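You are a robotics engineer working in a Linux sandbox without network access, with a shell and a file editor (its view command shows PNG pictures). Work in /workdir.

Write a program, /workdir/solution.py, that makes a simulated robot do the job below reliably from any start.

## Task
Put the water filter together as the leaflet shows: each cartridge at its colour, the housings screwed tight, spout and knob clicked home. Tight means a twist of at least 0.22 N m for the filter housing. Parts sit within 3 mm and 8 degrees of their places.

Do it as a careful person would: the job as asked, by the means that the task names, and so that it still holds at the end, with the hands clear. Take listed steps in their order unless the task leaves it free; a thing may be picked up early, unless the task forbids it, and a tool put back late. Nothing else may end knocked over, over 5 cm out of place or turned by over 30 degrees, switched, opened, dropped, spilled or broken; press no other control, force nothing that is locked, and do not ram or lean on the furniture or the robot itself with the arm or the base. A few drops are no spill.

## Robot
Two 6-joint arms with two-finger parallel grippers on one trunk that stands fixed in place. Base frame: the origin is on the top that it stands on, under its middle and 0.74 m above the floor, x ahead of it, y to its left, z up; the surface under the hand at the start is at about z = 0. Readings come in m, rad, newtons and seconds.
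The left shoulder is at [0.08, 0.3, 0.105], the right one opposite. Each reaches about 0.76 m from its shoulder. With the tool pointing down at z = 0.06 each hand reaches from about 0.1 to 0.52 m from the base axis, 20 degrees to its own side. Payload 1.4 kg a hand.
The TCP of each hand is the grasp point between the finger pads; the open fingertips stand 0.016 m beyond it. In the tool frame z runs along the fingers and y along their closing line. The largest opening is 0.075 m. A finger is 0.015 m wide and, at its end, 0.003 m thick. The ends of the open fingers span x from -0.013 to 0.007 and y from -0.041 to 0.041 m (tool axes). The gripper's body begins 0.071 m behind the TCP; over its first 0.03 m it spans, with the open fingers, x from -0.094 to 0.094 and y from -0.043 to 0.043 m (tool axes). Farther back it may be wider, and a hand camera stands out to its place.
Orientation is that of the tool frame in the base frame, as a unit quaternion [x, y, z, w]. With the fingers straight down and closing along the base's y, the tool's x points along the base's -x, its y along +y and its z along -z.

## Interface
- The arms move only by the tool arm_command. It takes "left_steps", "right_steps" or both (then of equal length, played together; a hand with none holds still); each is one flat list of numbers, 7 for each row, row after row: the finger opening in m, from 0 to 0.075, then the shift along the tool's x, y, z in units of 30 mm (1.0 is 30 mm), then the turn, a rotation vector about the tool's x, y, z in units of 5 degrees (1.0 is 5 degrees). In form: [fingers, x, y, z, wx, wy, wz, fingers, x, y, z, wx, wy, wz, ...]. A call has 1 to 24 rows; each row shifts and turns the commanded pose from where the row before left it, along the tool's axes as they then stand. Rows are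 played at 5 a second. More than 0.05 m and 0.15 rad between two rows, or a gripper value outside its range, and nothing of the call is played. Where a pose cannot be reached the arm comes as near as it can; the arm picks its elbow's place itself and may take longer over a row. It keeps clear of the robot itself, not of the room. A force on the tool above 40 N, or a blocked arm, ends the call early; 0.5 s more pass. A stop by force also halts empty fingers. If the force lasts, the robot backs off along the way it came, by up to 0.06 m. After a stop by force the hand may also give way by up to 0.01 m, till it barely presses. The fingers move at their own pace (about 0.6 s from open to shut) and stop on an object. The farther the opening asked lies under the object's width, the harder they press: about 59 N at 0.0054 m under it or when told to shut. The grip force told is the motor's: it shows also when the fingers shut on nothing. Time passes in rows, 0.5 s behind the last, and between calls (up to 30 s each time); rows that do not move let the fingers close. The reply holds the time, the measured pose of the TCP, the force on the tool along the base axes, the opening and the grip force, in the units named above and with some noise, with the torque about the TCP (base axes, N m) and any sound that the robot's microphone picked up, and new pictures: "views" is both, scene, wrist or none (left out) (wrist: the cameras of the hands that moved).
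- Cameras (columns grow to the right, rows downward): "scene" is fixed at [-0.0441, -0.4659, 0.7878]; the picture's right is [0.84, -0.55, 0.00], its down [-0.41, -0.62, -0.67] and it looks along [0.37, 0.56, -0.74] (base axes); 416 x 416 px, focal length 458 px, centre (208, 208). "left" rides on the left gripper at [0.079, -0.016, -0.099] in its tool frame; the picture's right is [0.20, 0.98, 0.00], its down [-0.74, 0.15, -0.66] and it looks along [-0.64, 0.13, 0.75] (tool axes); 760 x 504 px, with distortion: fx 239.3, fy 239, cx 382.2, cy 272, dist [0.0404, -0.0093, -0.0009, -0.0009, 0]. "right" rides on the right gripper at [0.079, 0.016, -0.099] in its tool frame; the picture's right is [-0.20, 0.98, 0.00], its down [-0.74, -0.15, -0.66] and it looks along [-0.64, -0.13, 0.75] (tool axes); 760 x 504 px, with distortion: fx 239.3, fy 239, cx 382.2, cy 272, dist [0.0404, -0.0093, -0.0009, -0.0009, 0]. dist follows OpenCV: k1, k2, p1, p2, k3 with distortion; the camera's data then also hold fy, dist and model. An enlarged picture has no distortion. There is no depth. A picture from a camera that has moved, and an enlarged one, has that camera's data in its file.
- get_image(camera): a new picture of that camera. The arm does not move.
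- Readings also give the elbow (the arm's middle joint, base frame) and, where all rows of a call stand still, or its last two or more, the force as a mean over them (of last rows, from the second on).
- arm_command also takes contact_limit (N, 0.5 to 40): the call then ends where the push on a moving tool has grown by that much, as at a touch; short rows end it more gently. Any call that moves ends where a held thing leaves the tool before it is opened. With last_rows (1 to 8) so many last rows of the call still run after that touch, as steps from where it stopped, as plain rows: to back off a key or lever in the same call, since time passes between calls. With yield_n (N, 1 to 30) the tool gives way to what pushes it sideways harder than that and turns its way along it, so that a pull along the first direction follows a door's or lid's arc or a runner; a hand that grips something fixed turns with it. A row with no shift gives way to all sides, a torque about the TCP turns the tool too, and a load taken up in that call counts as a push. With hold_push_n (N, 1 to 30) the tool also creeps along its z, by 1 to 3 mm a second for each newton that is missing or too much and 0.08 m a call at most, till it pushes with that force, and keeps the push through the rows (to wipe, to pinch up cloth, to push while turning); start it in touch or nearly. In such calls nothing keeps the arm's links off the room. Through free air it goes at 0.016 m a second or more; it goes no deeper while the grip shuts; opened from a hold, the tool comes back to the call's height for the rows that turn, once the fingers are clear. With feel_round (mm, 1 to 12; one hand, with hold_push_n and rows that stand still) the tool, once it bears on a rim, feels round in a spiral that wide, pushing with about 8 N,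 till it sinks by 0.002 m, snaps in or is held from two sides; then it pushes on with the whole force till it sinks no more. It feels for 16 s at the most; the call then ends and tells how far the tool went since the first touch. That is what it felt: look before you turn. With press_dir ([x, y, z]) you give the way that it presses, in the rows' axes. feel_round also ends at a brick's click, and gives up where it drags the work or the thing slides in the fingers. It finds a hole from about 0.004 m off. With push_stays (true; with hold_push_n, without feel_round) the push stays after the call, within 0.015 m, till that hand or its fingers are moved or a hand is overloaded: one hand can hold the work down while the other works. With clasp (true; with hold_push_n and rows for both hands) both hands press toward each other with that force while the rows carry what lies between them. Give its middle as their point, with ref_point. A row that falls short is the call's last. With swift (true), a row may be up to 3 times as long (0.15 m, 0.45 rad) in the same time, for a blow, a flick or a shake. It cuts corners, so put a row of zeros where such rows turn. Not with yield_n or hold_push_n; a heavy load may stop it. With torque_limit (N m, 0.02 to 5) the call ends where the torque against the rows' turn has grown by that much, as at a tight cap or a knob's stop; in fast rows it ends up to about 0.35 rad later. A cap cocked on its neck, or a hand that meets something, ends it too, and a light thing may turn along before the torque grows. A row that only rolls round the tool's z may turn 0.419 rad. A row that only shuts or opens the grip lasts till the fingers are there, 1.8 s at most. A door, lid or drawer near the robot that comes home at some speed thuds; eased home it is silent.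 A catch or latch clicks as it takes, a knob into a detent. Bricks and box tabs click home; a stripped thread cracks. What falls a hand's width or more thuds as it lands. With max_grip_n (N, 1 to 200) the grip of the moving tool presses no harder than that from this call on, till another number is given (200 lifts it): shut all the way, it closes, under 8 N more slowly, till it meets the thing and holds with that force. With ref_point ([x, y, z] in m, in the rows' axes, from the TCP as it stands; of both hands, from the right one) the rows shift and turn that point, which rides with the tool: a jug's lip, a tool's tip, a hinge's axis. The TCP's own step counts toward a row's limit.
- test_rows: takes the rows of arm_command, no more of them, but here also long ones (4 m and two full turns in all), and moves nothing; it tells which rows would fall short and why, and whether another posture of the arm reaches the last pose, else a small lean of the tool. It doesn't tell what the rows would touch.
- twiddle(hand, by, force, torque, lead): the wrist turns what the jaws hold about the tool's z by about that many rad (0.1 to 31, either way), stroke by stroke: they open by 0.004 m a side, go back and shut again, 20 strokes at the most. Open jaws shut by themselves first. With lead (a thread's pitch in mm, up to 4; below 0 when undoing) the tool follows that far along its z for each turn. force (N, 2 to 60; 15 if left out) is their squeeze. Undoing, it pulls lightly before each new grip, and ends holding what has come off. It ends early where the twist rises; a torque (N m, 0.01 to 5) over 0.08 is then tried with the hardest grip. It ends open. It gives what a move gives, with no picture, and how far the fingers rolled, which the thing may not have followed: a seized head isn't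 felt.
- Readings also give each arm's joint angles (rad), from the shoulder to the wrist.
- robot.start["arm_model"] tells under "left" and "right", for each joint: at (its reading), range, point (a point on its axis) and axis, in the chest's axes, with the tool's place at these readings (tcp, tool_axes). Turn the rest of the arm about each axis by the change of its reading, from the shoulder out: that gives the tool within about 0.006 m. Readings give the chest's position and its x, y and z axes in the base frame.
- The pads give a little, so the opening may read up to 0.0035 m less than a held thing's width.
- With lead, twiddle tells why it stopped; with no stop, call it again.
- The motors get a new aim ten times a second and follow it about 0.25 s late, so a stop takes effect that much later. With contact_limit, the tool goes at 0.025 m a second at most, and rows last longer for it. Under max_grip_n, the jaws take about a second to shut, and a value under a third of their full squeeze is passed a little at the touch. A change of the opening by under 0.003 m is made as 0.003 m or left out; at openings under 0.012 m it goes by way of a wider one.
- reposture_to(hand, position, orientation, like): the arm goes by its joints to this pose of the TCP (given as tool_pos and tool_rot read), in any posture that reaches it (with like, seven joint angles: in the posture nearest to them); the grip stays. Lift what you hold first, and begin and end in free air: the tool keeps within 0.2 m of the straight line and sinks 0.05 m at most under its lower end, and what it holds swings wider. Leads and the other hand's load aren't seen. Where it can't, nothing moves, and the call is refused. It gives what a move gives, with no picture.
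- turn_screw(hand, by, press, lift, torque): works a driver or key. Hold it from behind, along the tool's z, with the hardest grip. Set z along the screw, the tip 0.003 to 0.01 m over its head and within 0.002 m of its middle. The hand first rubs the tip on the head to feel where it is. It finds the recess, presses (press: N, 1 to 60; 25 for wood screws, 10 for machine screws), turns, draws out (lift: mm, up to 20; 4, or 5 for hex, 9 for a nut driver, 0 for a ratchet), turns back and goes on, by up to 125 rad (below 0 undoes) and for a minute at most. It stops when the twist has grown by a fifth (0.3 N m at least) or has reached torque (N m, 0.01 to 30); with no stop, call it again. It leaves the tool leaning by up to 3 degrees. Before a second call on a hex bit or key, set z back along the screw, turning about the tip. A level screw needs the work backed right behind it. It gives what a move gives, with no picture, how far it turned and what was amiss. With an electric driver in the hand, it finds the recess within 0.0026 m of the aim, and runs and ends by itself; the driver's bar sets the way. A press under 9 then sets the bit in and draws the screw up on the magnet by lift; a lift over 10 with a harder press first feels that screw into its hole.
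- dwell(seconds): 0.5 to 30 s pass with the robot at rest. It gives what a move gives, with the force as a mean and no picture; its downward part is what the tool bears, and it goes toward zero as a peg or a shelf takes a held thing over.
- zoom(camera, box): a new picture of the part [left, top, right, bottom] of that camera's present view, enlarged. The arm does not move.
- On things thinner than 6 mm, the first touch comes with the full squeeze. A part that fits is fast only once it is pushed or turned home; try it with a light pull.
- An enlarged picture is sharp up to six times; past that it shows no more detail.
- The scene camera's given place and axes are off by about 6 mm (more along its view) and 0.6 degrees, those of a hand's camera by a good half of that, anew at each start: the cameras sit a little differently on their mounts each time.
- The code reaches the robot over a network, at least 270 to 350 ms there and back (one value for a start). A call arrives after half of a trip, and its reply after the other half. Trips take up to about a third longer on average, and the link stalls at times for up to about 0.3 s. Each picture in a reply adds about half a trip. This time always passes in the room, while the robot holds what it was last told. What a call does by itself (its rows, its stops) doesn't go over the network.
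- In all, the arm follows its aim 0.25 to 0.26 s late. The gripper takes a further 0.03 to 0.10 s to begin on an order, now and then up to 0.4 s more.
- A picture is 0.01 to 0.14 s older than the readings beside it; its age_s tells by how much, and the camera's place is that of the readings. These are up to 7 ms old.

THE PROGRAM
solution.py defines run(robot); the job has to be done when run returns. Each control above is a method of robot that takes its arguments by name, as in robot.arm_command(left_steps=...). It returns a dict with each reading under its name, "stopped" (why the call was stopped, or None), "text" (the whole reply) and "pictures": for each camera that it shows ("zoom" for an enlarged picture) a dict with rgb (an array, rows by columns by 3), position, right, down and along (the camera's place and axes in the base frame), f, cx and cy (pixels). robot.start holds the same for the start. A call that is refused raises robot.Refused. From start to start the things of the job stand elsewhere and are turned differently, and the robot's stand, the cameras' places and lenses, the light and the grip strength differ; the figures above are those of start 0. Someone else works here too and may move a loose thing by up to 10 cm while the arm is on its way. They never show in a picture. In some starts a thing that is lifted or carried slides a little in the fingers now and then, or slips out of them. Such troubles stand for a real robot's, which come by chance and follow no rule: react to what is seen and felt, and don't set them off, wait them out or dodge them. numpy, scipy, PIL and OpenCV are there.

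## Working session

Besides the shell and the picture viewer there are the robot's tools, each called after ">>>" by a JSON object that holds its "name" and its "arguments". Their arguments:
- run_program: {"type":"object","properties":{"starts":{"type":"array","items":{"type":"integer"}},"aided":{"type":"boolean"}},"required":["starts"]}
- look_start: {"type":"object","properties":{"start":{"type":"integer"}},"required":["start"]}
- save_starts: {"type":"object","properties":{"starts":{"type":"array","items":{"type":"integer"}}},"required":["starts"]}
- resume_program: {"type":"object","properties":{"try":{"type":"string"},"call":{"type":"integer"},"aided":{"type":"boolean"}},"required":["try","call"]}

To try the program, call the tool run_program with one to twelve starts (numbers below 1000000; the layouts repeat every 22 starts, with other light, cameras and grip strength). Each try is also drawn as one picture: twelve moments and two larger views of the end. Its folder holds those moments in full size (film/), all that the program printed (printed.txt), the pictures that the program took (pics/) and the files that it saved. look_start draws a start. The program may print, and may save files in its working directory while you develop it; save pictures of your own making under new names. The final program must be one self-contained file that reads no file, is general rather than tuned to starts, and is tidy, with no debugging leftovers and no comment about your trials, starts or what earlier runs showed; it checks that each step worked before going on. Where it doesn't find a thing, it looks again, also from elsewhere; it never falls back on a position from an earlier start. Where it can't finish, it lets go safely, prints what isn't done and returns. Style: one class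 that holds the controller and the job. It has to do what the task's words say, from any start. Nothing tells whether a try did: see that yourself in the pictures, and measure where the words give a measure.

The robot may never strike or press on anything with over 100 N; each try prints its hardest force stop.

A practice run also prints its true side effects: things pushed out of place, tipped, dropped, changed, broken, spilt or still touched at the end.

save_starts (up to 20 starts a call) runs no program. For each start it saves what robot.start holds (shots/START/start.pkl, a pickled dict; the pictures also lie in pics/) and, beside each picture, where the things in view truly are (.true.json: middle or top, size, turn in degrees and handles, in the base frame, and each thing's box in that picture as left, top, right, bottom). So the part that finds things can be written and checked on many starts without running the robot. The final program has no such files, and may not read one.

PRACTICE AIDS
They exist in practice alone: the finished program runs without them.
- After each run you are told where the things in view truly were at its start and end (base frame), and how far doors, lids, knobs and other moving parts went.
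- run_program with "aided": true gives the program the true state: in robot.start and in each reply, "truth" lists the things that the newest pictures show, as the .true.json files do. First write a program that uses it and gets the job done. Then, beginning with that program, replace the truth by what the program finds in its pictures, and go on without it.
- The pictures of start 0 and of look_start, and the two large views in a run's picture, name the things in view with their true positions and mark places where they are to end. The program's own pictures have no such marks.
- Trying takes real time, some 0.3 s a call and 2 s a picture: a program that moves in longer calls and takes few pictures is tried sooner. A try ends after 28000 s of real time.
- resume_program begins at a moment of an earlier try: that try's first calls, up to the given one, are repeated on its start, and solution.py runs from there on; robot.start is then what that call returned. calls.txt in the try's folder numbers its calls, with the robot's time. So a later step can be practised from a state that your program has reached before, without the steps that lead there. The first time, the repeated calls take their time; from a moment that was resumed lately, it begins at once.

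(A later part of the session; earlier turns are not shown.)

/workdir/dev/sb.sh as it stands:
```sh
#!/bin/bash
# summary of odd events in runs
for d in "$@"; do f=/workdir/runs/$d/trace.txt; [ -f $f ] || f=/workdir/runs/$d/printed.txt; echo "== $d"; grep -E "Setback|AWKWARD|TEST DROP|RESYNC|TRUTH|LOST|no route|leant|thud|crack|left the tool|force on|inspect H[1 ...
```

>>> {"name": "run_program", "arguments": {"starts": [66,71,73,75,78,80,89,90,92,94,98,99], "aided": true}}

```text
start 66: the program ran to its end; ended at 1635 s after 697 calls; force stops 0; side effects: none; picture: runs/052_start66/film.png
truly, at the start (base frame, m): housing seal middle [0.415, 0.29, 0.021], turned -90.0 degrees; sediment cartridge middle [0.273, 0.345, 0.055], turned -5.0 degrees; housing seal middle [0.415, 0.198, 0.021], turned -90.0 degrees; carbon cartridge middle [0.33, 0.37, 0.055], turned -90.0 degrees; housing seal middle [0.415, 0.106, 0.021], turned -90.0 degrees; ceramic cartridge middle [0.205, 0.399, 0.055], turned 167.0 degrees; filter housing middle [0.245, -0.13, 0.066], turned -90.0 degrees; filter housing middle [0.267, -0.263, 0.037], turned -166.0 degrees; filter housing middle [0.34, -0.175, 0.066], turned -90.0 degrees; filter spout middle [0.43, -0.098, 0.087], turned -90.0 degrees; flow knob middle [0.474, 0.065, 0.021], turned 41.0 degrees; grey filter board middle [0.355, 0.095, 0.014], turned -90.0 degrees; water filter base middle [0.28, 0.095, 0.046], turned -90.0 degrees; leaflet middle [0.644, 0.077, 0.133], turned -92.0 degrees
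truly, at the end (base frame, m): housing seal middle [0.279, 0.05, 0.048], turned -95.0 degrees; sediment cartridge middle [0.279, 0.215, 0.107], turned -50.0 degrees; housing seal middle [0.28, 0.215, 0.048], turned -35.0 degrees; carbon cartridge middle [0.279, 0.133, 0.107], turned -150.0 degrees; housing seal middle [0.28, 0.133, 0.048], turned -52.0 degrees; ceramic cartridge middle [0.279, 0.052, 0.107], turned 62.0 degrees; filter housing middle [0.28, 0.215, 0.106], turned -54.0 degrees; filter housing middle [0.28, 0.051, 0.106], turned -142.0 degrees; filter housing middle [0.28, 0.133, 0.106], turned -54.0 degrees; filter spout middle [0.299, -0.072, 0.125], turned -90.0 degrees; flow knob middle [0.254, -0.019, 0.06], turned 10.0 degrees; water filter base middle [0.28, 0.095, 0.046], turned -90.0 degrees; grey filter board middle [0.355, 0.095, 0.014], turned -90.0 degrees; leaflet middle [0.644, 0.077, 0.133], turned -92.0 degrees
The filter is put together.

start 71: the program ran to its end; ended at 1544 s after 669 calls; force stops 0; side effects: none; picture: runs/052_start71/film.png
truly, at the start (base frame, m): housing seal middle [0.365, 0.39, 0.021], turned -90.0 degrees; sediment cartridge middle [0.225, 0.403, 0.055], turned -118.0 degrees; housing seal middle [0.365, 0.298, 0.021], turned -90.0 degrees; carbon cartridge middle [0.28, 0.47, 0.055], turned -90.0 degrees; housing seal middle [0.365, 0.206, 0.021], turned -90.0 degrees; ceramic cartridge middle [0.265, 0.542, 0.055], turned 143.0 degrees; filter housing middle [0.195, -0.03, 0.066], turned -90.0 degrees; filter housing middle [0.158, -0.113, 0.037], turned -122.0 degrees; filter housing middle [0.29, -0.075, 0.066], turned -90.0 degrees; filter spout middle [0.38,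 0.002, 0.087], turned -90.0 degrees; flow knob middle [0.445, 0.068, 0.021], turned -177.0 degrees; grey filter board middle [0.305, 0.195, 0.014], turned -90.0 degrees; leaflet middle [0.59, 0.216, 0.133], turned -89.0 degrees; water filter base middle [0.23, 0.195, 0.046], turned -90.0 degrees
truly, at the end (base frame, m): housing seal middle [0.229, 0.152, 0.048], turned 146.0 degrees; filter housing middle [0.23, 0.316, 0.106], turned 4.0 degrees; filter housing middle [0.23, 0.152, 0.106], turned -142.0 degrees; filter spout middle [0.25, 0.029, 0.125], turned -89.0 degrees; flow knob middle [0.204, 0.082, 0.06], turned 47.0 degrees; water filter base middle [0.23, 0.196, 0.046], turned -90.0 degrees; grey filter board middle [0.305, 0.195, 0.014], turned -90.0 degrees; leaflet middle [0.59, 0.216, 0.133], turned -89.0 degrees
The filter is put together.

start 73: the program ran to its end; ended at 1646 s after 699 calls; force stops 0; side effects: none; picture: runs/052_start73/film.png
truly, at the start (base frame, m): housing seal middle [0.415, 0.34, 0.021], turned -90.0 degrees; sediment cartridge middle [0.305, 0.391, 0.055], turned 65.0 degrees; housing seal middle [0.415, 0.248, 0.021], turned -90.0 degrees; carbon cartridge middle [0.367, 0.42, 0.055], turned -81.0 degrees; housing seal middle [0.415, 0.156, 0.021], turned -90.0 degrees; ceramic cartridge middle [0.23, 0.481, 0.055], turned -56.0 degrees; filter housing middle [0.245, -0.08, 0.066], turned -90.0 degrees; filter housing middle [0.29, -0.222, 0.036], turned -28.0 degrees; filter housing middle [0.325, -0.108, 0.037], turned -164.0 degrees; filter spout middle [0.43, -0.048, 0.087], turned -90.0 degrees; flow knob middle [0.451, 0.085, 0.021], turned -22.0 degrees; water filter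 base middle [0.28, 0.145, 0.046], turned -90.0 degrees; grey filter board middle [0.355, 0.145, 0.014], turned -90.0 degrees
truly, at the end (base frame, m): housing seal middle [0.28, 0.102, 0.048], turned 132.0 degrees; sediment cartridge middle [0.279, 0.265, 0.107], turned 35.0 degrees; housing seal middle [0.279, 0.266, 0.048], turned -18.0 degrees; carbon cartridge middle [0.279, 0.184, 0.107], turned -126.0 degrees; housing seal middle [0.28, 0.184, 0.048], turned -30.0 degrees; ceramic cartridge middle [0.279, 0.102, 0.107], turned -146.0 degrees; filter housing middle [0.279, 0.265, 0.106], turned -54.0 degrees; filter housing middle [0.279, 0.183, 0.106], turned -107.0 degrees; filter housing middle [0.279, 0.101, 0.106], turned -12.0 degrees; filter spout middle [0.299, -0.022, 0.125], turned -90.0 degrees; flow knob middle [0.253, 0.031, 0.06], turned -8.0 degrees; water filter base middle [0.279, 0.145, 0.046], turned -90.0 degrees; grey filter board middle [0.355, 0.145, 0.014], turned -90.0 degrees; leaflet middle [0.642, 0.108, 0.133], turned -90.0 degrees
The filter is put together.

start 75: the program ran to its end; ended at 1756 s after 754 calls; force stops 0; side effects: none; picture: runs/052_start75/film.png
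truly, at the start (base frame, m): housing seal middle [0.415, 0.34, 0.021], turned -90.0 degrees; sediment cartridge middle [0.275, 0.401, 0.055], turned -128.0 degrees; housing seal middle [0.415, 0.248, 0.021], turned -90.0 degrees; carbon cartridge middle [0.379, 0.46, 0.055], turned 152.0 degrees; housing seal middle [0.415, 0.156, 0.021], turned -90.0 degrees; ceramic cartridge middle [0.291, 0.559, 0.017], turned -179.0 degrees; filter housing middle [0.245, -0.08, 0.066], turned -90.0 degrees; filter housing middle [0.262, -0.18, 0.037], turned -97.0 degrees; filter housing middle [0.386, -0.133, 0.037], turned -14.0 degrees; filter spout middle [0.43, -0.048, 0.087], turned -90.0 degrees; flow knob middle [0.448, 0.089, 0.021], turned -81.0 degrees; water filter base middle [0.28, 0.145, 0.046], turned -90.0 degrees; grey filter board middle [0.355, 0.145, 0.014], turned -90.0 degrees
truly, at the end (base frame, m): housing seal middle [0.278, 0.101, 0.048], turned 149.0 degrees; sediment cartridge middle [0.279, 0.265, 0.107], turned -174.0 degrees; housing seal middle [0.28, 0.266, 0.048], turned -17.0 degrees; carbon cartridge middle [0.278, 0.184, 0.107], turned 91.0 degrees; housing seal middle [0.279, 0.184, 0.048], turned -33.0 degrees; ceramic cartridge middle [0.278, 0.101, 0.107], turned 105.0 degrees; filter housing middle [0.28, 0.265, 0.106], turned -40.0 degrees; filter housing middle [0.279, 0.183, 0.106], turned -66.0 degrees; filter housing middle [0.278, 0.101, 0.106], turned -106.0 degrees; filter spout middle [0.296, -0.022, 0.125], turned -91.0 degrees; flow knob middle [0.251, 0.032, 0.06], turned -52.0 degrees; water filter base middle [0.278, 0.145, 0.046], turned -91.0 degrees; grey filter board middle [0.355, 0.145, 0.014], turned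 -90.0 degrees; leaflet middle [0.642, 0.16, 0.133], turned -89.0 degrees
The filter is put together.

start 78: the program ran to its end; ended at 2034 s after 834 calls; force stops 0; side effects: none; picture: runs/052_start78/film.png
truly, at the start (base frame, m): housing seal middle [0.415, 0.34, 0.021], turned -90.0 degrees; sediment cartridge middle [0.144, 0.336, 0.017], turned 94.0 degrees; housing seal middle [0.415, 0.248, 0.021], turned -90.0 degrees; carbon cartridge middle [0.367, 0.422, 0.055], turned 69.0 degrees; housing seal middle [0.415, 0.156, 0.021], turned -90.0 degrees; ceramic cartridge middle [0.221, 0.489, 0.055], turned 137.0 degrees; filter housing middle [0.232, -0.068, 0.037], turned 80.0 degrees; filter housing middle [0.179, -0.158, 0.035], turned -180.0 degrees; filter housing middle [0.356, -0.116, 0.037], turned 102.0 degrees; filter spout middle [0.43, -0.048, 0.087], turned -90.0 degrees; flow knob middle [0.455, 0.091, 0.021], turned 148.0 degrees; grey filter board middle [0.355, 0.145, 0.014], turned -90.0 degrees; water filter base middle [0.28, 0.145, 0.046], turned -90.0 degrees; leaflet middle [0.641, 0.206, 0.133], turned -92.0 degrees
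truly, at the end (base frame, m): housing seal middle [0.28, 0.101, 0.048], turned 131.0 degrees; carbon cartridge middle [0.279, 0.184, 0.107], turned 24.0 degrees; housing seal middle [0.28, 0.184, 0.048], turned -36.0 degrees; ceramic cartridge middle [0.279, 0.102, 0.107], turned 47.0 degrees; filter housing middle [0.279, 0.102, 0.106], turned -164.0 degrees; filter housing middle [0.28, 0.184, 0.106], turned -22.0 degrees; filter spout middle [0.298, -0.022, 0.125], turned -91.0 degrees; flow knob middle [0.253, 0.032, 0.06], turned 119.0 degrees; water filter base middle [0.279, 0.146, 0.046], turned -90.0 degrees; grey filter board middle [0.355, 0.145, 0.014], turned -90.0 degrees; leaflet middle [0.641, 0.206, 0.133], turned -92.0 degrees
The filter is put together.

start 80: the program ran to its end; ended at 1779 s after 753 calls; force stops 0; side effects: none; picture: runs/052_start80/film.png
truly, at the start (base frame, m): housing seal middle [0.415, 0.24, 0.021], turned -90.0 degrees; sediment cartridge middle [0.27, 0.265, 0.055], turned 117.0 degrees; housing seal middle [0.415, 0.148, 0.021], turned -90.0 degrees; carbon cartridge middle [0.378, 0.321, 0.055], turned 76.0 degrees; housing seal middle [0.415, 0.056, 0.021], turned -90.0 degrees; ceramic cartridge middle [0.226, 0.367, 0.055], turned 85.0 degrees; filter housing middle [0.245, -0.18, 0.066], turned -90.0 degrees; filter housing middle [0.169, -0.255, 0.034], turned -130.0 degrees; filter housing middle [0.302, -0.195, 0.037], turned 144.0 degrees; filter spout middle [0.43, -0.148, 0.087], turned -90.0 degrees; flow knob middle [0.509, -0.069, 0.021], turned 180.0 degrees; grey filter board middle [0.355, 0.045, 0.014], turned -90.0 degrees; water filter base middle [0.28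, 0.045, 0.046], turned -90.0 degrees; leaflet middle [0.638, 0.055, 0.133], turned -90.0 degrees
truly, at the end (base frame, m): housing seal middle [0.28, 0.002, 0.048], turned -58.0 degrees; sediment cartridge middle [0.28, 0.166, 0.107], turned 102.0 degrees; housing seal middle [0.28, 0.165, 0.048], turned -52.0 degrees; carbon cartridge middle [0.28, 0.084, 0.107], turned 31.0 degrees; housing seal middle [0.28, 0.083, 0.048], turned -64.0 degrees; ceramic cartridge middle [0.28, 0.002, 0.107], turned -19.0 degrees; filter housing middle [0.28, 0.165, 0.106], turned -53.0 degrees; filter housing middle [0.28, 0.083, 0.106], turned -145.0 degrees; filter housing middle [0.28, 0.001, 0.106], turned 147.0 degrees; filter spout middle [0.3, -0.122, 0.125], turned -90.0 degrees; flow knob middle [0.254, -0.069, 0.06], turned -120.0 degrees; water filter base middle [0.28, 0.045, 0.046], turned -90.0 degrees; grey filter board middle [0.355, 0.045, 0.014], turned -90.0 degrees; leaflet middle [0.638, 0.055, 0.133], turned -90.0 degrees
The filter is put together.

start 89: the program ran to its end; ended at 1822 s after 804 calls; force stops 0; side effects: none; picture: runs/052_start89/film.png
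truly, at the start (base frame, m): housing seal middle [0.415, 0.24, 0.021], turned -90.0 degrees; sediment cartridge middle [0.254, 0.248, 0.055], turned 47.0 degrees; housing seal middle [0.415, 0.148, 0.021], turned -90.0 degrees; carbon cartridge middle [0.301, 0.327, 0.055], turned -11.0 degrees; housing seal middle [0.415, 0.056, 0.021], turned -90.0 degrees; ceramic cartridge middle [0.223, 0.36, 0.055], turned 135.0 degrees; filter housing middle [0.221, -0.169, 0.037], turned 86.0 degrees; filter housing middle [0.217, -0.306, 0.037], turned 172.0 degrees; filter housing middle [0.413, -0.269, 0.037], turned 91.0 degrees; filter spout middle [0.43, -0.148, 0.087], turned -90.0 degrees; flow knob middle [0.473, -0.101, 0.021], turned 45.0 degrees; grey filter board middle [0.355, 0.045, 0.014], turned -90.0 degrees; water filter base middle [0.28, 0.045, 0.046], turned -90.0 degrees; leaflet middle [0.639, 0.047, 0.133], turned -92.0 degrees
truly, at the end (base frame, m): housing seal middle [0.28, 0.0, 0.048], turned -60.0 degrees; sediment cartridge middle [0.28, 0.165, 0.107], turned 12.0 degrees; housing seal middle [0.281, 0.164, 0.048], turned -30.0 degrees; carbon cartridge middle [0.28, 0.082, 0.107], turned -56.0 degrees; housing seal middle [0.281, 0.083, 0.048], turned -46.0 degrees; ceramic cartridge middle [0.279, 0.001, 0.107], turned 29.0 degrees; filter housing middle [0.28, 0.165, 0.106], turned 100.0 degrees; filter housing middle [0.28, 0.083, 0.106], turned -103.0 degrees; filter housing middle [0.28, 0.001, 0.106], turned -56.0 degrees; filter spout middle [0.299, -0.122, 0.125], turned -91.0 degrees; flow knob middle [0.253, -0.069, 0.06], turned -76.0 degrees; water filter base middle [0.28, 0.045, 0.046], turned -90.0 degrees; grey filter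 board middle [0.355, 0.045, 0.014], turned -90.0 degrees; leaflet middle [0.639, 0.047, 0.133], turned -92.0 degrees
The filter is put together.

start 90: the program ran to its end; ended at 2034 s after 837 calls; force stops 0; side effects: none; picture: runs/052_start90/film.png
truly, at the start (base frame, m): housing seal middle [0.365, 0.29, 0.021], turned -90.0 degrees; sediment cartridge middle [0.154, 0.349, 0.055], turned 50.0 degrees; housing seal middle [0.365, 0.198, 0.021], turned -90.0 degrees; carbon cartridge middle [0.355, 0.386, 0.055], turned 53.0 degrees; housing seal middle [0.365, 0.106, 0.021], turned -90.0 degrees; ceramic cartridge middle [0.251, 0.442, 0.055], turned -25.0 degrees; filter housing middle [0.167, -0.122, 0.037], turned 122.0 degrees; filter housing middle [0.195, -0.25, 0.037], turned 129.0 degrees; filter housing middle [0.29, -0.175, 0.066], turned -90.0 degrees; filter spout middle [0.38, -0.099, 0.087], turned -90.0 degrees; flow knob middle [0.431, 0.001, 0.021], turned -86.0 degrees; grey filter board middle [0.305, 0.095, 0.014], turned -90.0 degrees; water filter base middle [0.23, 0.095, 0.046], turned -90.0 degrees; leaflet middle [0.592, 0.075, 0.133], turned -92.0 degrees
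truly, at the end (base frame, m): housing seal middle [0.229, 0.053, 0.048], turned -65.0 degrees; sediment cartridge middle [0.228, 0.216, 0.107], turned -26.0 degrees; housing seal middle [0.229, 0.216, 0.048], turned -31.0 degrees; carbon cartridge middle [0.228, 0.135, 0.107], turned -7.0 degrees; housing seal middle [0.23, 0.134, 0.048], turned -65.0 degrees; ceramic cartridge middle [0.228, 0.052, 0.107], turned -114.0 degrees; filter housing middle [0.229, 0.052, 0.106], turned 43.0 degrees; filter housing middle [0.229, 0.134, 0.106], turned -170.0 degrees; filter housing middle [0.229, 0.216, 0.106], turned -54.0 degrees; filter spout middle [0.249, -0.071, 0.125], turned -90.0 degrees; flow knob middle [0.203, -0.018, 0.06], turned -72.0 degrees; water filter base middle [0.229, 0.096, 0.046], turned -90.0 degrees; grey filter board middle [0.305, 0.095, 0.014], turned -90.0 degrees; leaflet middle [0.592, 0.075, 0.133], turned -92.0 degrees
The filter is put together.

start 92: the program ran to its end; ended at 1848 s after 782 calls; force stops 0; side effects: none; picture: runs/052_start92/film.png
truly, at the start (base frame, m): housing seal middle [0.415, 0.34, 0.021], turned -90.0 degrees; sediment cartridge middle [0.13, 0.439, 0.018], turned 91.0 degrees; housing seal middle [0.415, 0.248, 0.021], turned -90.0 degrees; carbon cartridge middle [0.33, 0.42, 0.055], turned -90.0 degrees; housing seal middle [0.415, 0.156, 0.021], turned -90.0 degrees; ceramic cartridge middle [0.217, 0.462, 0.055], turned -168.0 degrees; filter housing middle [0.245, -0.08, 0.066], turned -90.0 degrees; filter housing middle [0.251, -0.206, 0.037], turned -173.0 degrees; filter housing middle [0.303, -0.102, 0.037], turned 175.0 degrees; filter spout middle [0.43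, -0.048, 0.087], turned -90.0 degrees; flow knob middle [0.38, 0.074, 0.021], turned -29.0 degrees; grey filter board middle [0.355, 0.145, 0.014], turned -90.0 degrees; water filter base middle [0.28, 0.145, 0.046], turned -90.0 degrees; leaflet middle [0.644, 0.106, 0.133], turned -87.0 degrees
truly, at the end (base frame, m): housing seal middle [0.279, 0.1, 0.048], turned 100.0 degrees; sediment cartridge middle [0.279, 0.266, 0.107], turned 91.0 degrees; carbon cartridge middle [0.279, 0.183, 0.107], turned -150.0 degrees; housing seal middle [0.28, 0.183, 0.048], turned -32.0 degrees; ceramic cartridge middle [0.279, 0.102, 0.107], turned 103.0 degrees; filter housing middle [0.279, 0.265, 0.106], turned -42.0 degrees; filter housing middle [0.279, 0.101, 0.106], turned -140.0 degrees; filter housing middle [0.279, 0.183, 0.106], turned 77.0 degrees; filter spout middle [0.301, -0.022, 0.125], turned -88.0 degrees; flow knob middle [0.254, 0.031, 0.06], turned -134.0 degrees; water filter base middle [0.279, 0.145, 0.046], turned -90.0 degrees; grey filter board middle [0.355, 0.145, 0.014], turned -90.0 degrees; leaflet middle [0.644, 0.106, 0.133], turned -87.0 degrees
The filter is put together.

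start 94: the program ran to its end; ended at 1710 s after 780 calls; force stops 0; side effects: none; picture: runs/052_start94/film.png
truly, at the start (base frame, m): housing seal middle [0.415, 0.24, 0.021], turned -90.0 degrees; sediment cartridge middle [0.216, 0.265, 0.055], turned -149.0 degrees; housing seal middle [0.415, 0.148, 0.021], turned -90.0 degrees; carbon cartridge middle [0.353, 0.317, 0.055], turned -36.0 degrees; housing seal middle [0.415, 0.056, 0.021], turned -90.0 degrees; ceramic cartridge middle [0.278, 0.394, 0.055], turned -120.0 degrees; filter housing middle [0.245, -0.18, 0.066], turned -90.0 degrees; filter housing middle [0.236, -0.31, 0.037], turned 157.0 degrees; filter housing middle [0.363, -0.29, 0.037], turned -57.0 degrees; filter spout middle [0.43, -0.149, 0.087], turned -90.0 degrees; flow knob middle [0.414, -0.009, 0.021], turned -177.0 degrees; grey filter board middle [0.355, 0.045, 0.014], turned -90.0 degrees; water filter base middle [0.28, 0.045, 0.046], turned -90.0 degrees; leaflet middle [0.643, 0.042, 0.133], turned -89.0 degrees
truly, at the end (base frame, m): housing seal middle [0.28, 0.0, 0.048], turned -62.0 degrees; sediment cartridge middle [0.28, 0.166, 0.107], turned 167.0 degrees; housing seal middle [0.281, 0.165, 0.048], turned -29.0 degrees; carbon cartridge middle [0.28, 0.083, 0.107], turned -81.0 degrees; housing seal middle [0.281, 0.084, 0.048], turned -48.0 degrees; ceramic cartridge middle [0.28, 0.002, 0.107], turned 165.0 degrees; filter housing middle [0.28, 0.165, 0.106], turned -69.0 degrees; filter housing middle [0.28, 0.083, 0.106], turned 174.0 degrees; filter housing middle [0.28, 0.001, 0.106], turned -95.0 degrees; filter spout middle [0.299, -0.122, 0.125], turned -91.0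 degrees; flow knob middle [0.254, -0.069, 0.06], turned -161.0 degrees; water filter base middle [0.28, 0.045, 0.046], turned -90.0 degrees; grey filter board middle [0.355, 0.045, 0.014], turned -90.0 degrees
The filter is put together.

start 98: the program ran to its end; ended at 1768 s after 730 calls; force stops 0; side effects: none; picture: runs/052_start98/film.png
truly, at the start (base frame, m): housing seal middle [0.415, 0.34, 0.021], turned -90.0 degrees; sediment cartridge middle [0.194, 0.387, 0.055], turned 92.0 degrees; housing seal middle [0.415, 0.248, 0.021], turned -90.0 degrees; carbon cartridge middle [0.311, 0.44, 0.055], turned -108.0 degrees; housing seal middle [0.415, 0.156, 0.021], turned -90.0 degrees; ceramic cartridge middle [0.226, 0.483, 0.055], turned -138.0 degrees; filter housing middle [0.245, -0.08, 0.066], turned -90.0 degrees; filter housing middle [0.251, -0.135, 0.037], turned 111.0 degrees; filter housing middle [0.34, -0.125, 0.066], turned -90.0 degrees; filter spout middle [0.43, -0.048, 0.087], turned -90.0 degrees; flow knob middle [0.484, 0.029, 0.021], turned -72.0 degrees; water filter base middle [0.28, 0.145, 0.046], turned -90.0 degrees; grey filter board middle [0.355, 0.145, 0.014], turned -90.0 degrees
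truly, at the end (base frame, m): housing seal middle [0.278, 0.101, 0.048], turned 153.0 degrees; sediment cartridge middle [0.279, 0.266, 0.107], turned 91.0 degrees; housing seal middle [0.28, 0.266, 0.048], turned -18.0 degrees; carbon cartridge middle [0.279, 0.184, 0.107], turned -168.0 degrees; housing seal middle [0.28, 0.184, 0.048], turned -34.0 degrees; ceramic cartridge middle [0.279, 0.102, 0.107], turned 132.0 degrees; filter housing middle [0.279, 0.266, 0.106], turned -53.0 degrees; filter housing middle [0.279, 0.102, 0.106], turned 17.0 degrees; filter housing middle [0.279, 0.184, 0.106], turned -70.0 degrees; filter spout middle [0.299, -0.022, 0.125], turned -89.0 degrees; flow knob middle [0.253, 0.032, 0.06], turned 33.0 degrees; water filter base middle [0.279, 0.146, 0.046], turned -90.0 degrees; grey filter board middle [0.355, 0.145, 0.014], turned -90.0 degrees; leaflet middle [0.639, 0.175, 0.133], turned -91.0 degrees
The filter is put together.

start 99: the program ran to its end; ended at 1823 s after 784 calls; force stops 0; side effects: none; picture: runs/052_start99/film.png
truly, at the start (base frame, m): housing seal middle [0.415, 0.34, 0.021], turned -90.0 degrees; sediment cartridge middle [0.311, 0.371, 0.055], turned 77.0 degrees; housing seal middle [0.415, 0.248, 0.021], turned -90.0 degrees; carbon cartridge middle [0.343, 0.438, 0.055], turned 135.0 degrees; housing seal middle [0.415, 0.156, 0.021], turned -90.0 degrees; ceramic cartridge middle [0.234, 0.458, 0.055], turned -99.0 degrees; filter housing middle [0.173, -0.116, 0.035], turned -118.0 degrees; filter housing middle [0.129, -0.195, 0.027], turned -179.0 degrees; filter housing middle [0.34, -0.125, 0.066], turned -90.0 degrees; filter spout middle [0.43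, -0.048, 0.087], turned -90.0 degrees; flow knob middle [0.377, 0.057, 0.021], turned -107.0 degrees; grey filter board middle [0.355, 0.145, 0.014], turned -90.0 degrees; water filter base middle [0.28, 0.145, 0.046], turned -90.0 degrees; leaflet middle [0.653, 0.121, 0.133], turned -90.0 degrees
truly, at the end (base frame, m): housing seal middle [0.28, 0.101, 0.048], turned -51.0 degrees; sediment cartridge middle [0.28, 0.265, 0.107], turned 47.0 degrees; housing seal middle [0.28, 0.265, 0.048], turned -21.0 degrees; carbon cartridge middle [0.279, 0.184, 0.107], turned 75.0 degrees; housing seal middle [0.281, 0.183, 0.048], turned -37.0 degrees; ceramic cartridge middle [0.279, 0.102, 0.107], turned 175.0 degrees; filter housing middle [0.28, 0.183, 0.106], turned -54.0 degrees; filter housing middle [0.28, 0.101, 0.106], turned -6.0 degrees; filter housing middle [0.28, 0.265, 0.106], turned -56.0 degrees; filter spout middle [0.299, -0.022, 0.125], turned -90.0 degrees; flow knob middle [0.254, 0.032, 0.06], turned -167.0 degrees; water filter base middle [0.28, 0.145, 0.046], turned -90.0 degrees; grey filter board middle [0.355, 0.145, 0.014], turned -90.0 degrees; leaflet middle [0.653, 0.121, 0.133], turned -90.0 degrees
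The filter is put together.
```

```bash
cd /workdir/dev; ls; ls /workdir/runs | tail -15; wc -l main.py; N=12 ./sb.sh /workdir/runs/052_start* 2>&1 | head -120
```

```text
__pycache__
a.py
a1.txt
a2.txt
build.py
c0.py
c1.py
c2.py
c3.py
c4.py
c5.py
c6.py
c7.py
c8.py
c9.py
cam.py
coll.py
coll1.txt
coll2.txt
d0.py
d1.py
d2.py
d3.py
dbg.txt
dv.py
e.py
ed.py
edges.py
ex.py
f0.py
f1.py
fits
found.pkl
g0.py
g1.py
g2.py
g3.py
h1.py
h2.py
h3.py
h4.py
h5.py
h6.py
h7.py
i1.py
i2.py
i3.py
i4.py
jl.py
k0.py
kin.py
m1.py
m2.py
m_a.txt
m_b.txt
main.py
mk.py
mock.py
mont.py
old.py
pl.sh
raw.py
rp.py
s0.py
s1.py
sb.sh
seals.pkl
src
src_036
src_043
src_049
src_old
sv.py
t1.py
t1.txt
t2.py
t2.txt
t3.py
t3a.txt
t3b.txt
t4.py
t5.py
t6.py
tool.py
traced.py
v0.py
v1.py
v2.py
w1.py
w10.py
w11.py
w2.py
w3.py
w4.py
w5.py
w6.py
w7.py
w8.py
w9.py
x1.txt
xp.py
xp2.txt
xp3.txt
y1.py
y2.py
y3.py
y4.py
y5.py
y6.py
y7.py
y8.py
y9.py
z1.py
z2.py
z3.py
z4.py
z5.py
z6.py
z7.py
z8.py
z9.py
050_start57
051_start57
051_start59
052_start66
052_start71
052_start73
052_start75
052_start78
052_start80
052_start89
052_start90
052_start92
052_start94
052_start98
052_start99
2059 main.py
== /workdir/runs/052_start66
grep: /workdir/runs//workdir/runs/052_start66/printed.txt: No such file or directory
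== /workdir/runs/052_start71
grep: /workdir/runs//workdir/runs/052_start71/printed.txt: No such file or directory
== /workdir/runs/052_start73
grep: /workdir/runs//workdir/runs/052_start73/printed.txt: No such file or directory
== /workdir/runs/052_start75
grep: /workdir/runs//workdir/runs/052_start75/printed.txt: No such file or directory
== /workdir/runs/052_start78
grep: /workdir/runs//workdir/runs/052_start78/printed.txt: No such file or directory
== /workdir/runs/052_start80
grep: /workdir/runs//workdir/runs/052_start80/printed.txt: No such file or directory
== /workdir/runs/052_start89
grep: /workdir/runs//workdir/runs/052_start89/printed.txt: No such file or directory
== /workdir/runs/052_start90
grep: /workdir/runs//workdir/runs/052_start90/printed.txt: No such file or directory
== /workdir/runs/052_start92
grep: /workdir/runs//workdir/runs/052_start92/printed.txt: No such file or directory
== /workdir/runs/052_start94
grep: /workdir/runs//workdir/runs/052_start94/printed.txt: No such file or directory
== /workdir/runs/052_start98
grep: /workdir/runs//workdir/runs/052_start98/printed.txt: No such file or directory
== /workdir/runs/052_start99
grep: /workdir/runs//workdir/runs/052_start99/printed.txt: No such file or directory
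```

```bash
cd /workdir/dev; cat sb.sh; N=12 ./sb.sh $(cd /workdir/runs; ls -d 052_start*) 2>&1 | cut -c1-220 | head -150
```

```text
#!/bin/bash
# summary of odd events in runs
for d in "$@"; do f=/workdir/runs/$d/trace.txt; [ -f $f ] || f=/workdir/runs/$d/printed.txt; echo "== $d"; grep -E "Setback|AWKWARD|TEST DROP|RESYNC|TRUTH|LOST|no route|leant|thud|crack|left the tool|force on|inspect H[123]|Not fitted|put together|Error|out of reach|stopped in" $f | sed -E 's/ +/ /g; s/\[ /[/g' | cut -c1-170 | uniq -c | head -${N:-30}; done
== 052_start66
      1 The filter is put together.
== 052_start71
      1  inspect H1 [26, 36, 32] share 0.87 of 47 [-22. -335.5 66.5] ax [-870. 491. 28.] moved [0.8 -1.6 3.4] ERR [0.3 -1. 1. ] tilt 88.4/90
      1 The filter is put together.
== 052_start73
      1 The filter is put together.
== 052_start75
      1  no route (0.02, 0.5)
      1  no route (0.02, 0.1)
      1 The filter is put together.
== 052_start78
      1 #67 217s TRUTH filter housing [-101. -308. 35.] 100 -131.0
      1 #141 371s take yellow cartridge [-180.8 188.4 17.2] ax [998. 56. 0.] left AWKWARDAWKWARD tilt 75 at [-9. 5.2 63.8]
      1  inspect H1 [36, 38, 33] share 0.75 of 67 [-102.8 -201.4 64.9] ax [981. -194. -19.] moved [-0.9 0. -0.3] ERR [0.1 0.8 -1.2] tilt 91.1/90
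      1  inspect H1 [43, 49, 43] share 0.96 of 47 [-0.4 -49. 186.9] ax [18. 22. 1000.] moved [-0.1 0.1 0. ] ERR [-0.4 0.3 -0.1] tilt 1.6/2
      1  inspect H1 [50, 52, 46] share 0.98 of 47 [-1.8 -46.5 153.2] ax [11. 20. 1000.] moved [0. -0. 0.] ERR [-0.2 0.6 0.2] tilt 1.3/2
      1 The filter is put together.
== 052_start80
      1  inspect H2 [-13, -16, 33] share 0.88 of 48 [46.1 416.5 55.6] ax [-4. 54. 999.] moved [-1.4 5. 1.3] ERR [-0.1 0.5 0.5] tilt 3.1/3
      1  inspect H2 [13, 8, 36] share 0.85 of 60 [-55. -299.4 69.9] ax [-986. 78. -146.] moved [-2.8 -1.3 0.1] ERR [1.8 1.9 -1.3] tilt 98.4/99
      1 The filter is put together.
== 052_start89
      1  inspect H1 [39, 39, 32] share 0.94 of 48 [-3.2 -218.5 64.1] ax [-996. 88. 16.] moved [0.4 0.1 -2.6] ERR [0. 0.4 -1.9] tilt 89.1/90
      1  inspect H1 [36, 37, 36] share 0.88 of 48 [186.6 -315.1 59.2] ax [-1000. 2. 30.] moved [0.8 -0.5 -1.8] ERR [-0.4 -1. -3.1] tilt 88.3/89
      1  inspect H1 [39, 40, 34] share 0.93 of 46 [-50.9 -297.1 61. ] ax [-178. -984. 18.] moved [-0.2 0.3 -0.3] ERR [-0.8 0.8 -3. ] tilt 89.0/89
      1  no route (0.02, 0.5)
      1 The filter is put together.
== 052_start90
      1 #556 1352s take blue housing [50.3 422.7 112. ] ax [0. -0. -1000.] left AWKWARD tilt -120 at [0.6 -1.1 54.1]
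      1  #574 stopped in row 5 (left hand): the held thing left the tool; the commanded pose is now the measured one
      1 #575 1434s LOST blue housing [119.5 243.8 76.9] ax [6. 998. 54.]
      1 Setback: the housing slipped out of the fingers.
      1 #580 1450s TRUTH filter housing [106. 287. 37.] 90 -180.0
      1  inspect H1 [25, 27, 20] share 0.69 of 64 [149.3 -163.1 40.3] ax [26. -54. 998.] moved [0.1 -0.4 4.4] yaw -88.2/-90.0 ERR [1.3 -1.4 1.6] tilt 3.4/4
      1  inspect H1 [50, 50, 41] share 0.85 of 65 [19.3 -136.4 99.8] ax [-4. -10. 1000.] moved [-0.1 0.7 -1.6] yaw -91.6/-92.0 ERR [0.2 -0.1 1.5] tilt 0.6/0
      1 The filter is put together.
== 052_start92
      1  inspect H1 [40, 63, 59] share 1.00 of 60 [-2.8 118.6 189.4] ax [-4. 3. 1000.] moved [-0.7 0. -3.3] ERR [1. -0.3 -1.6] tilt 0.3/1
      1  inspect H1 [31, 43, 38] share 0.83 of 59 [-45.7 411.8 51.4] ax [-29. 14. 1000.] moved [1.9 0.3 -0.1] ERR [0.6 0.6 0.3] tilt 1.9/2
      1 The filter is put together.
== 052_start94
      1  inspect H1 [38, 40, 36] share 0.89 of 47 [0.5 39.5 158.3] ax [-3. -0. 1000.] moved [-0. 0. 0.] ERR [1.3 0.5 -3.7] tilt 0.2/0
      1  inspect H1 [40, 46, 40] share 0.96 of 47 [0.1 38.6 138.8] ax [-6. 2. 1000.] moved [-0.1 0. -0. ] ERR [1.7 0.8 -4.2] tilt 0.4/0
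      1  #679 right hand out of reach, approached as far as the arm can: row 2 (row 2: the arm would meet the robot's body; short by 0.004 m and 0.017 rad)
      1 #683 1504s RESYNC right [-92.6 7.8 -56. -46.2 -545. 8.2] [0.6, -0.1, 0.4]
      1 #687 1517s RESYNC right [2.8 4.1 -11.5 -31.6 1.6 -14.5] [-2.1, -0.5, -0.8]
      1  no route (0.02, 0.5)
      1 The filter is put together.
== 052_start98
      1 #234 559s LOST black cartridge [-0.6 38.1 61.1] ax [-4. 3. 1000.]
      1  no route (0.02, 0.5)
      1  no route (0.02, 0.1)
      1  no route (0.01, 0.1)
      1  no route (0.01, 0)
      1 Setback: no free way.
      1  no route (0.02, 0.5)
      1  no route (0.02, 0.1)
      1 The filter is put together.
== 052_start99
      1  inspect H2 [35, 34, 39] share 1.00 of 38 [136.7 6.7 46.2] ax [-4. -9. 1000.] moved [-0. -3.7 2.2] ERR [0.7 -0.3 -1.8] tilt 0.6/1
      1  inspect H1 [13, 49, 42] share 1.00 of 42 [-2. 35.2 113.8] ax [12. 7. 1000.] moved [0. 0.1 -4.8] ERR [-0.4 -0.5 -1.2] tilt 0.8/1
      1 #261 628s TRUTH filter housing [-138. -342. 27.] 90 -179.0
      1 The filter is put together.
```

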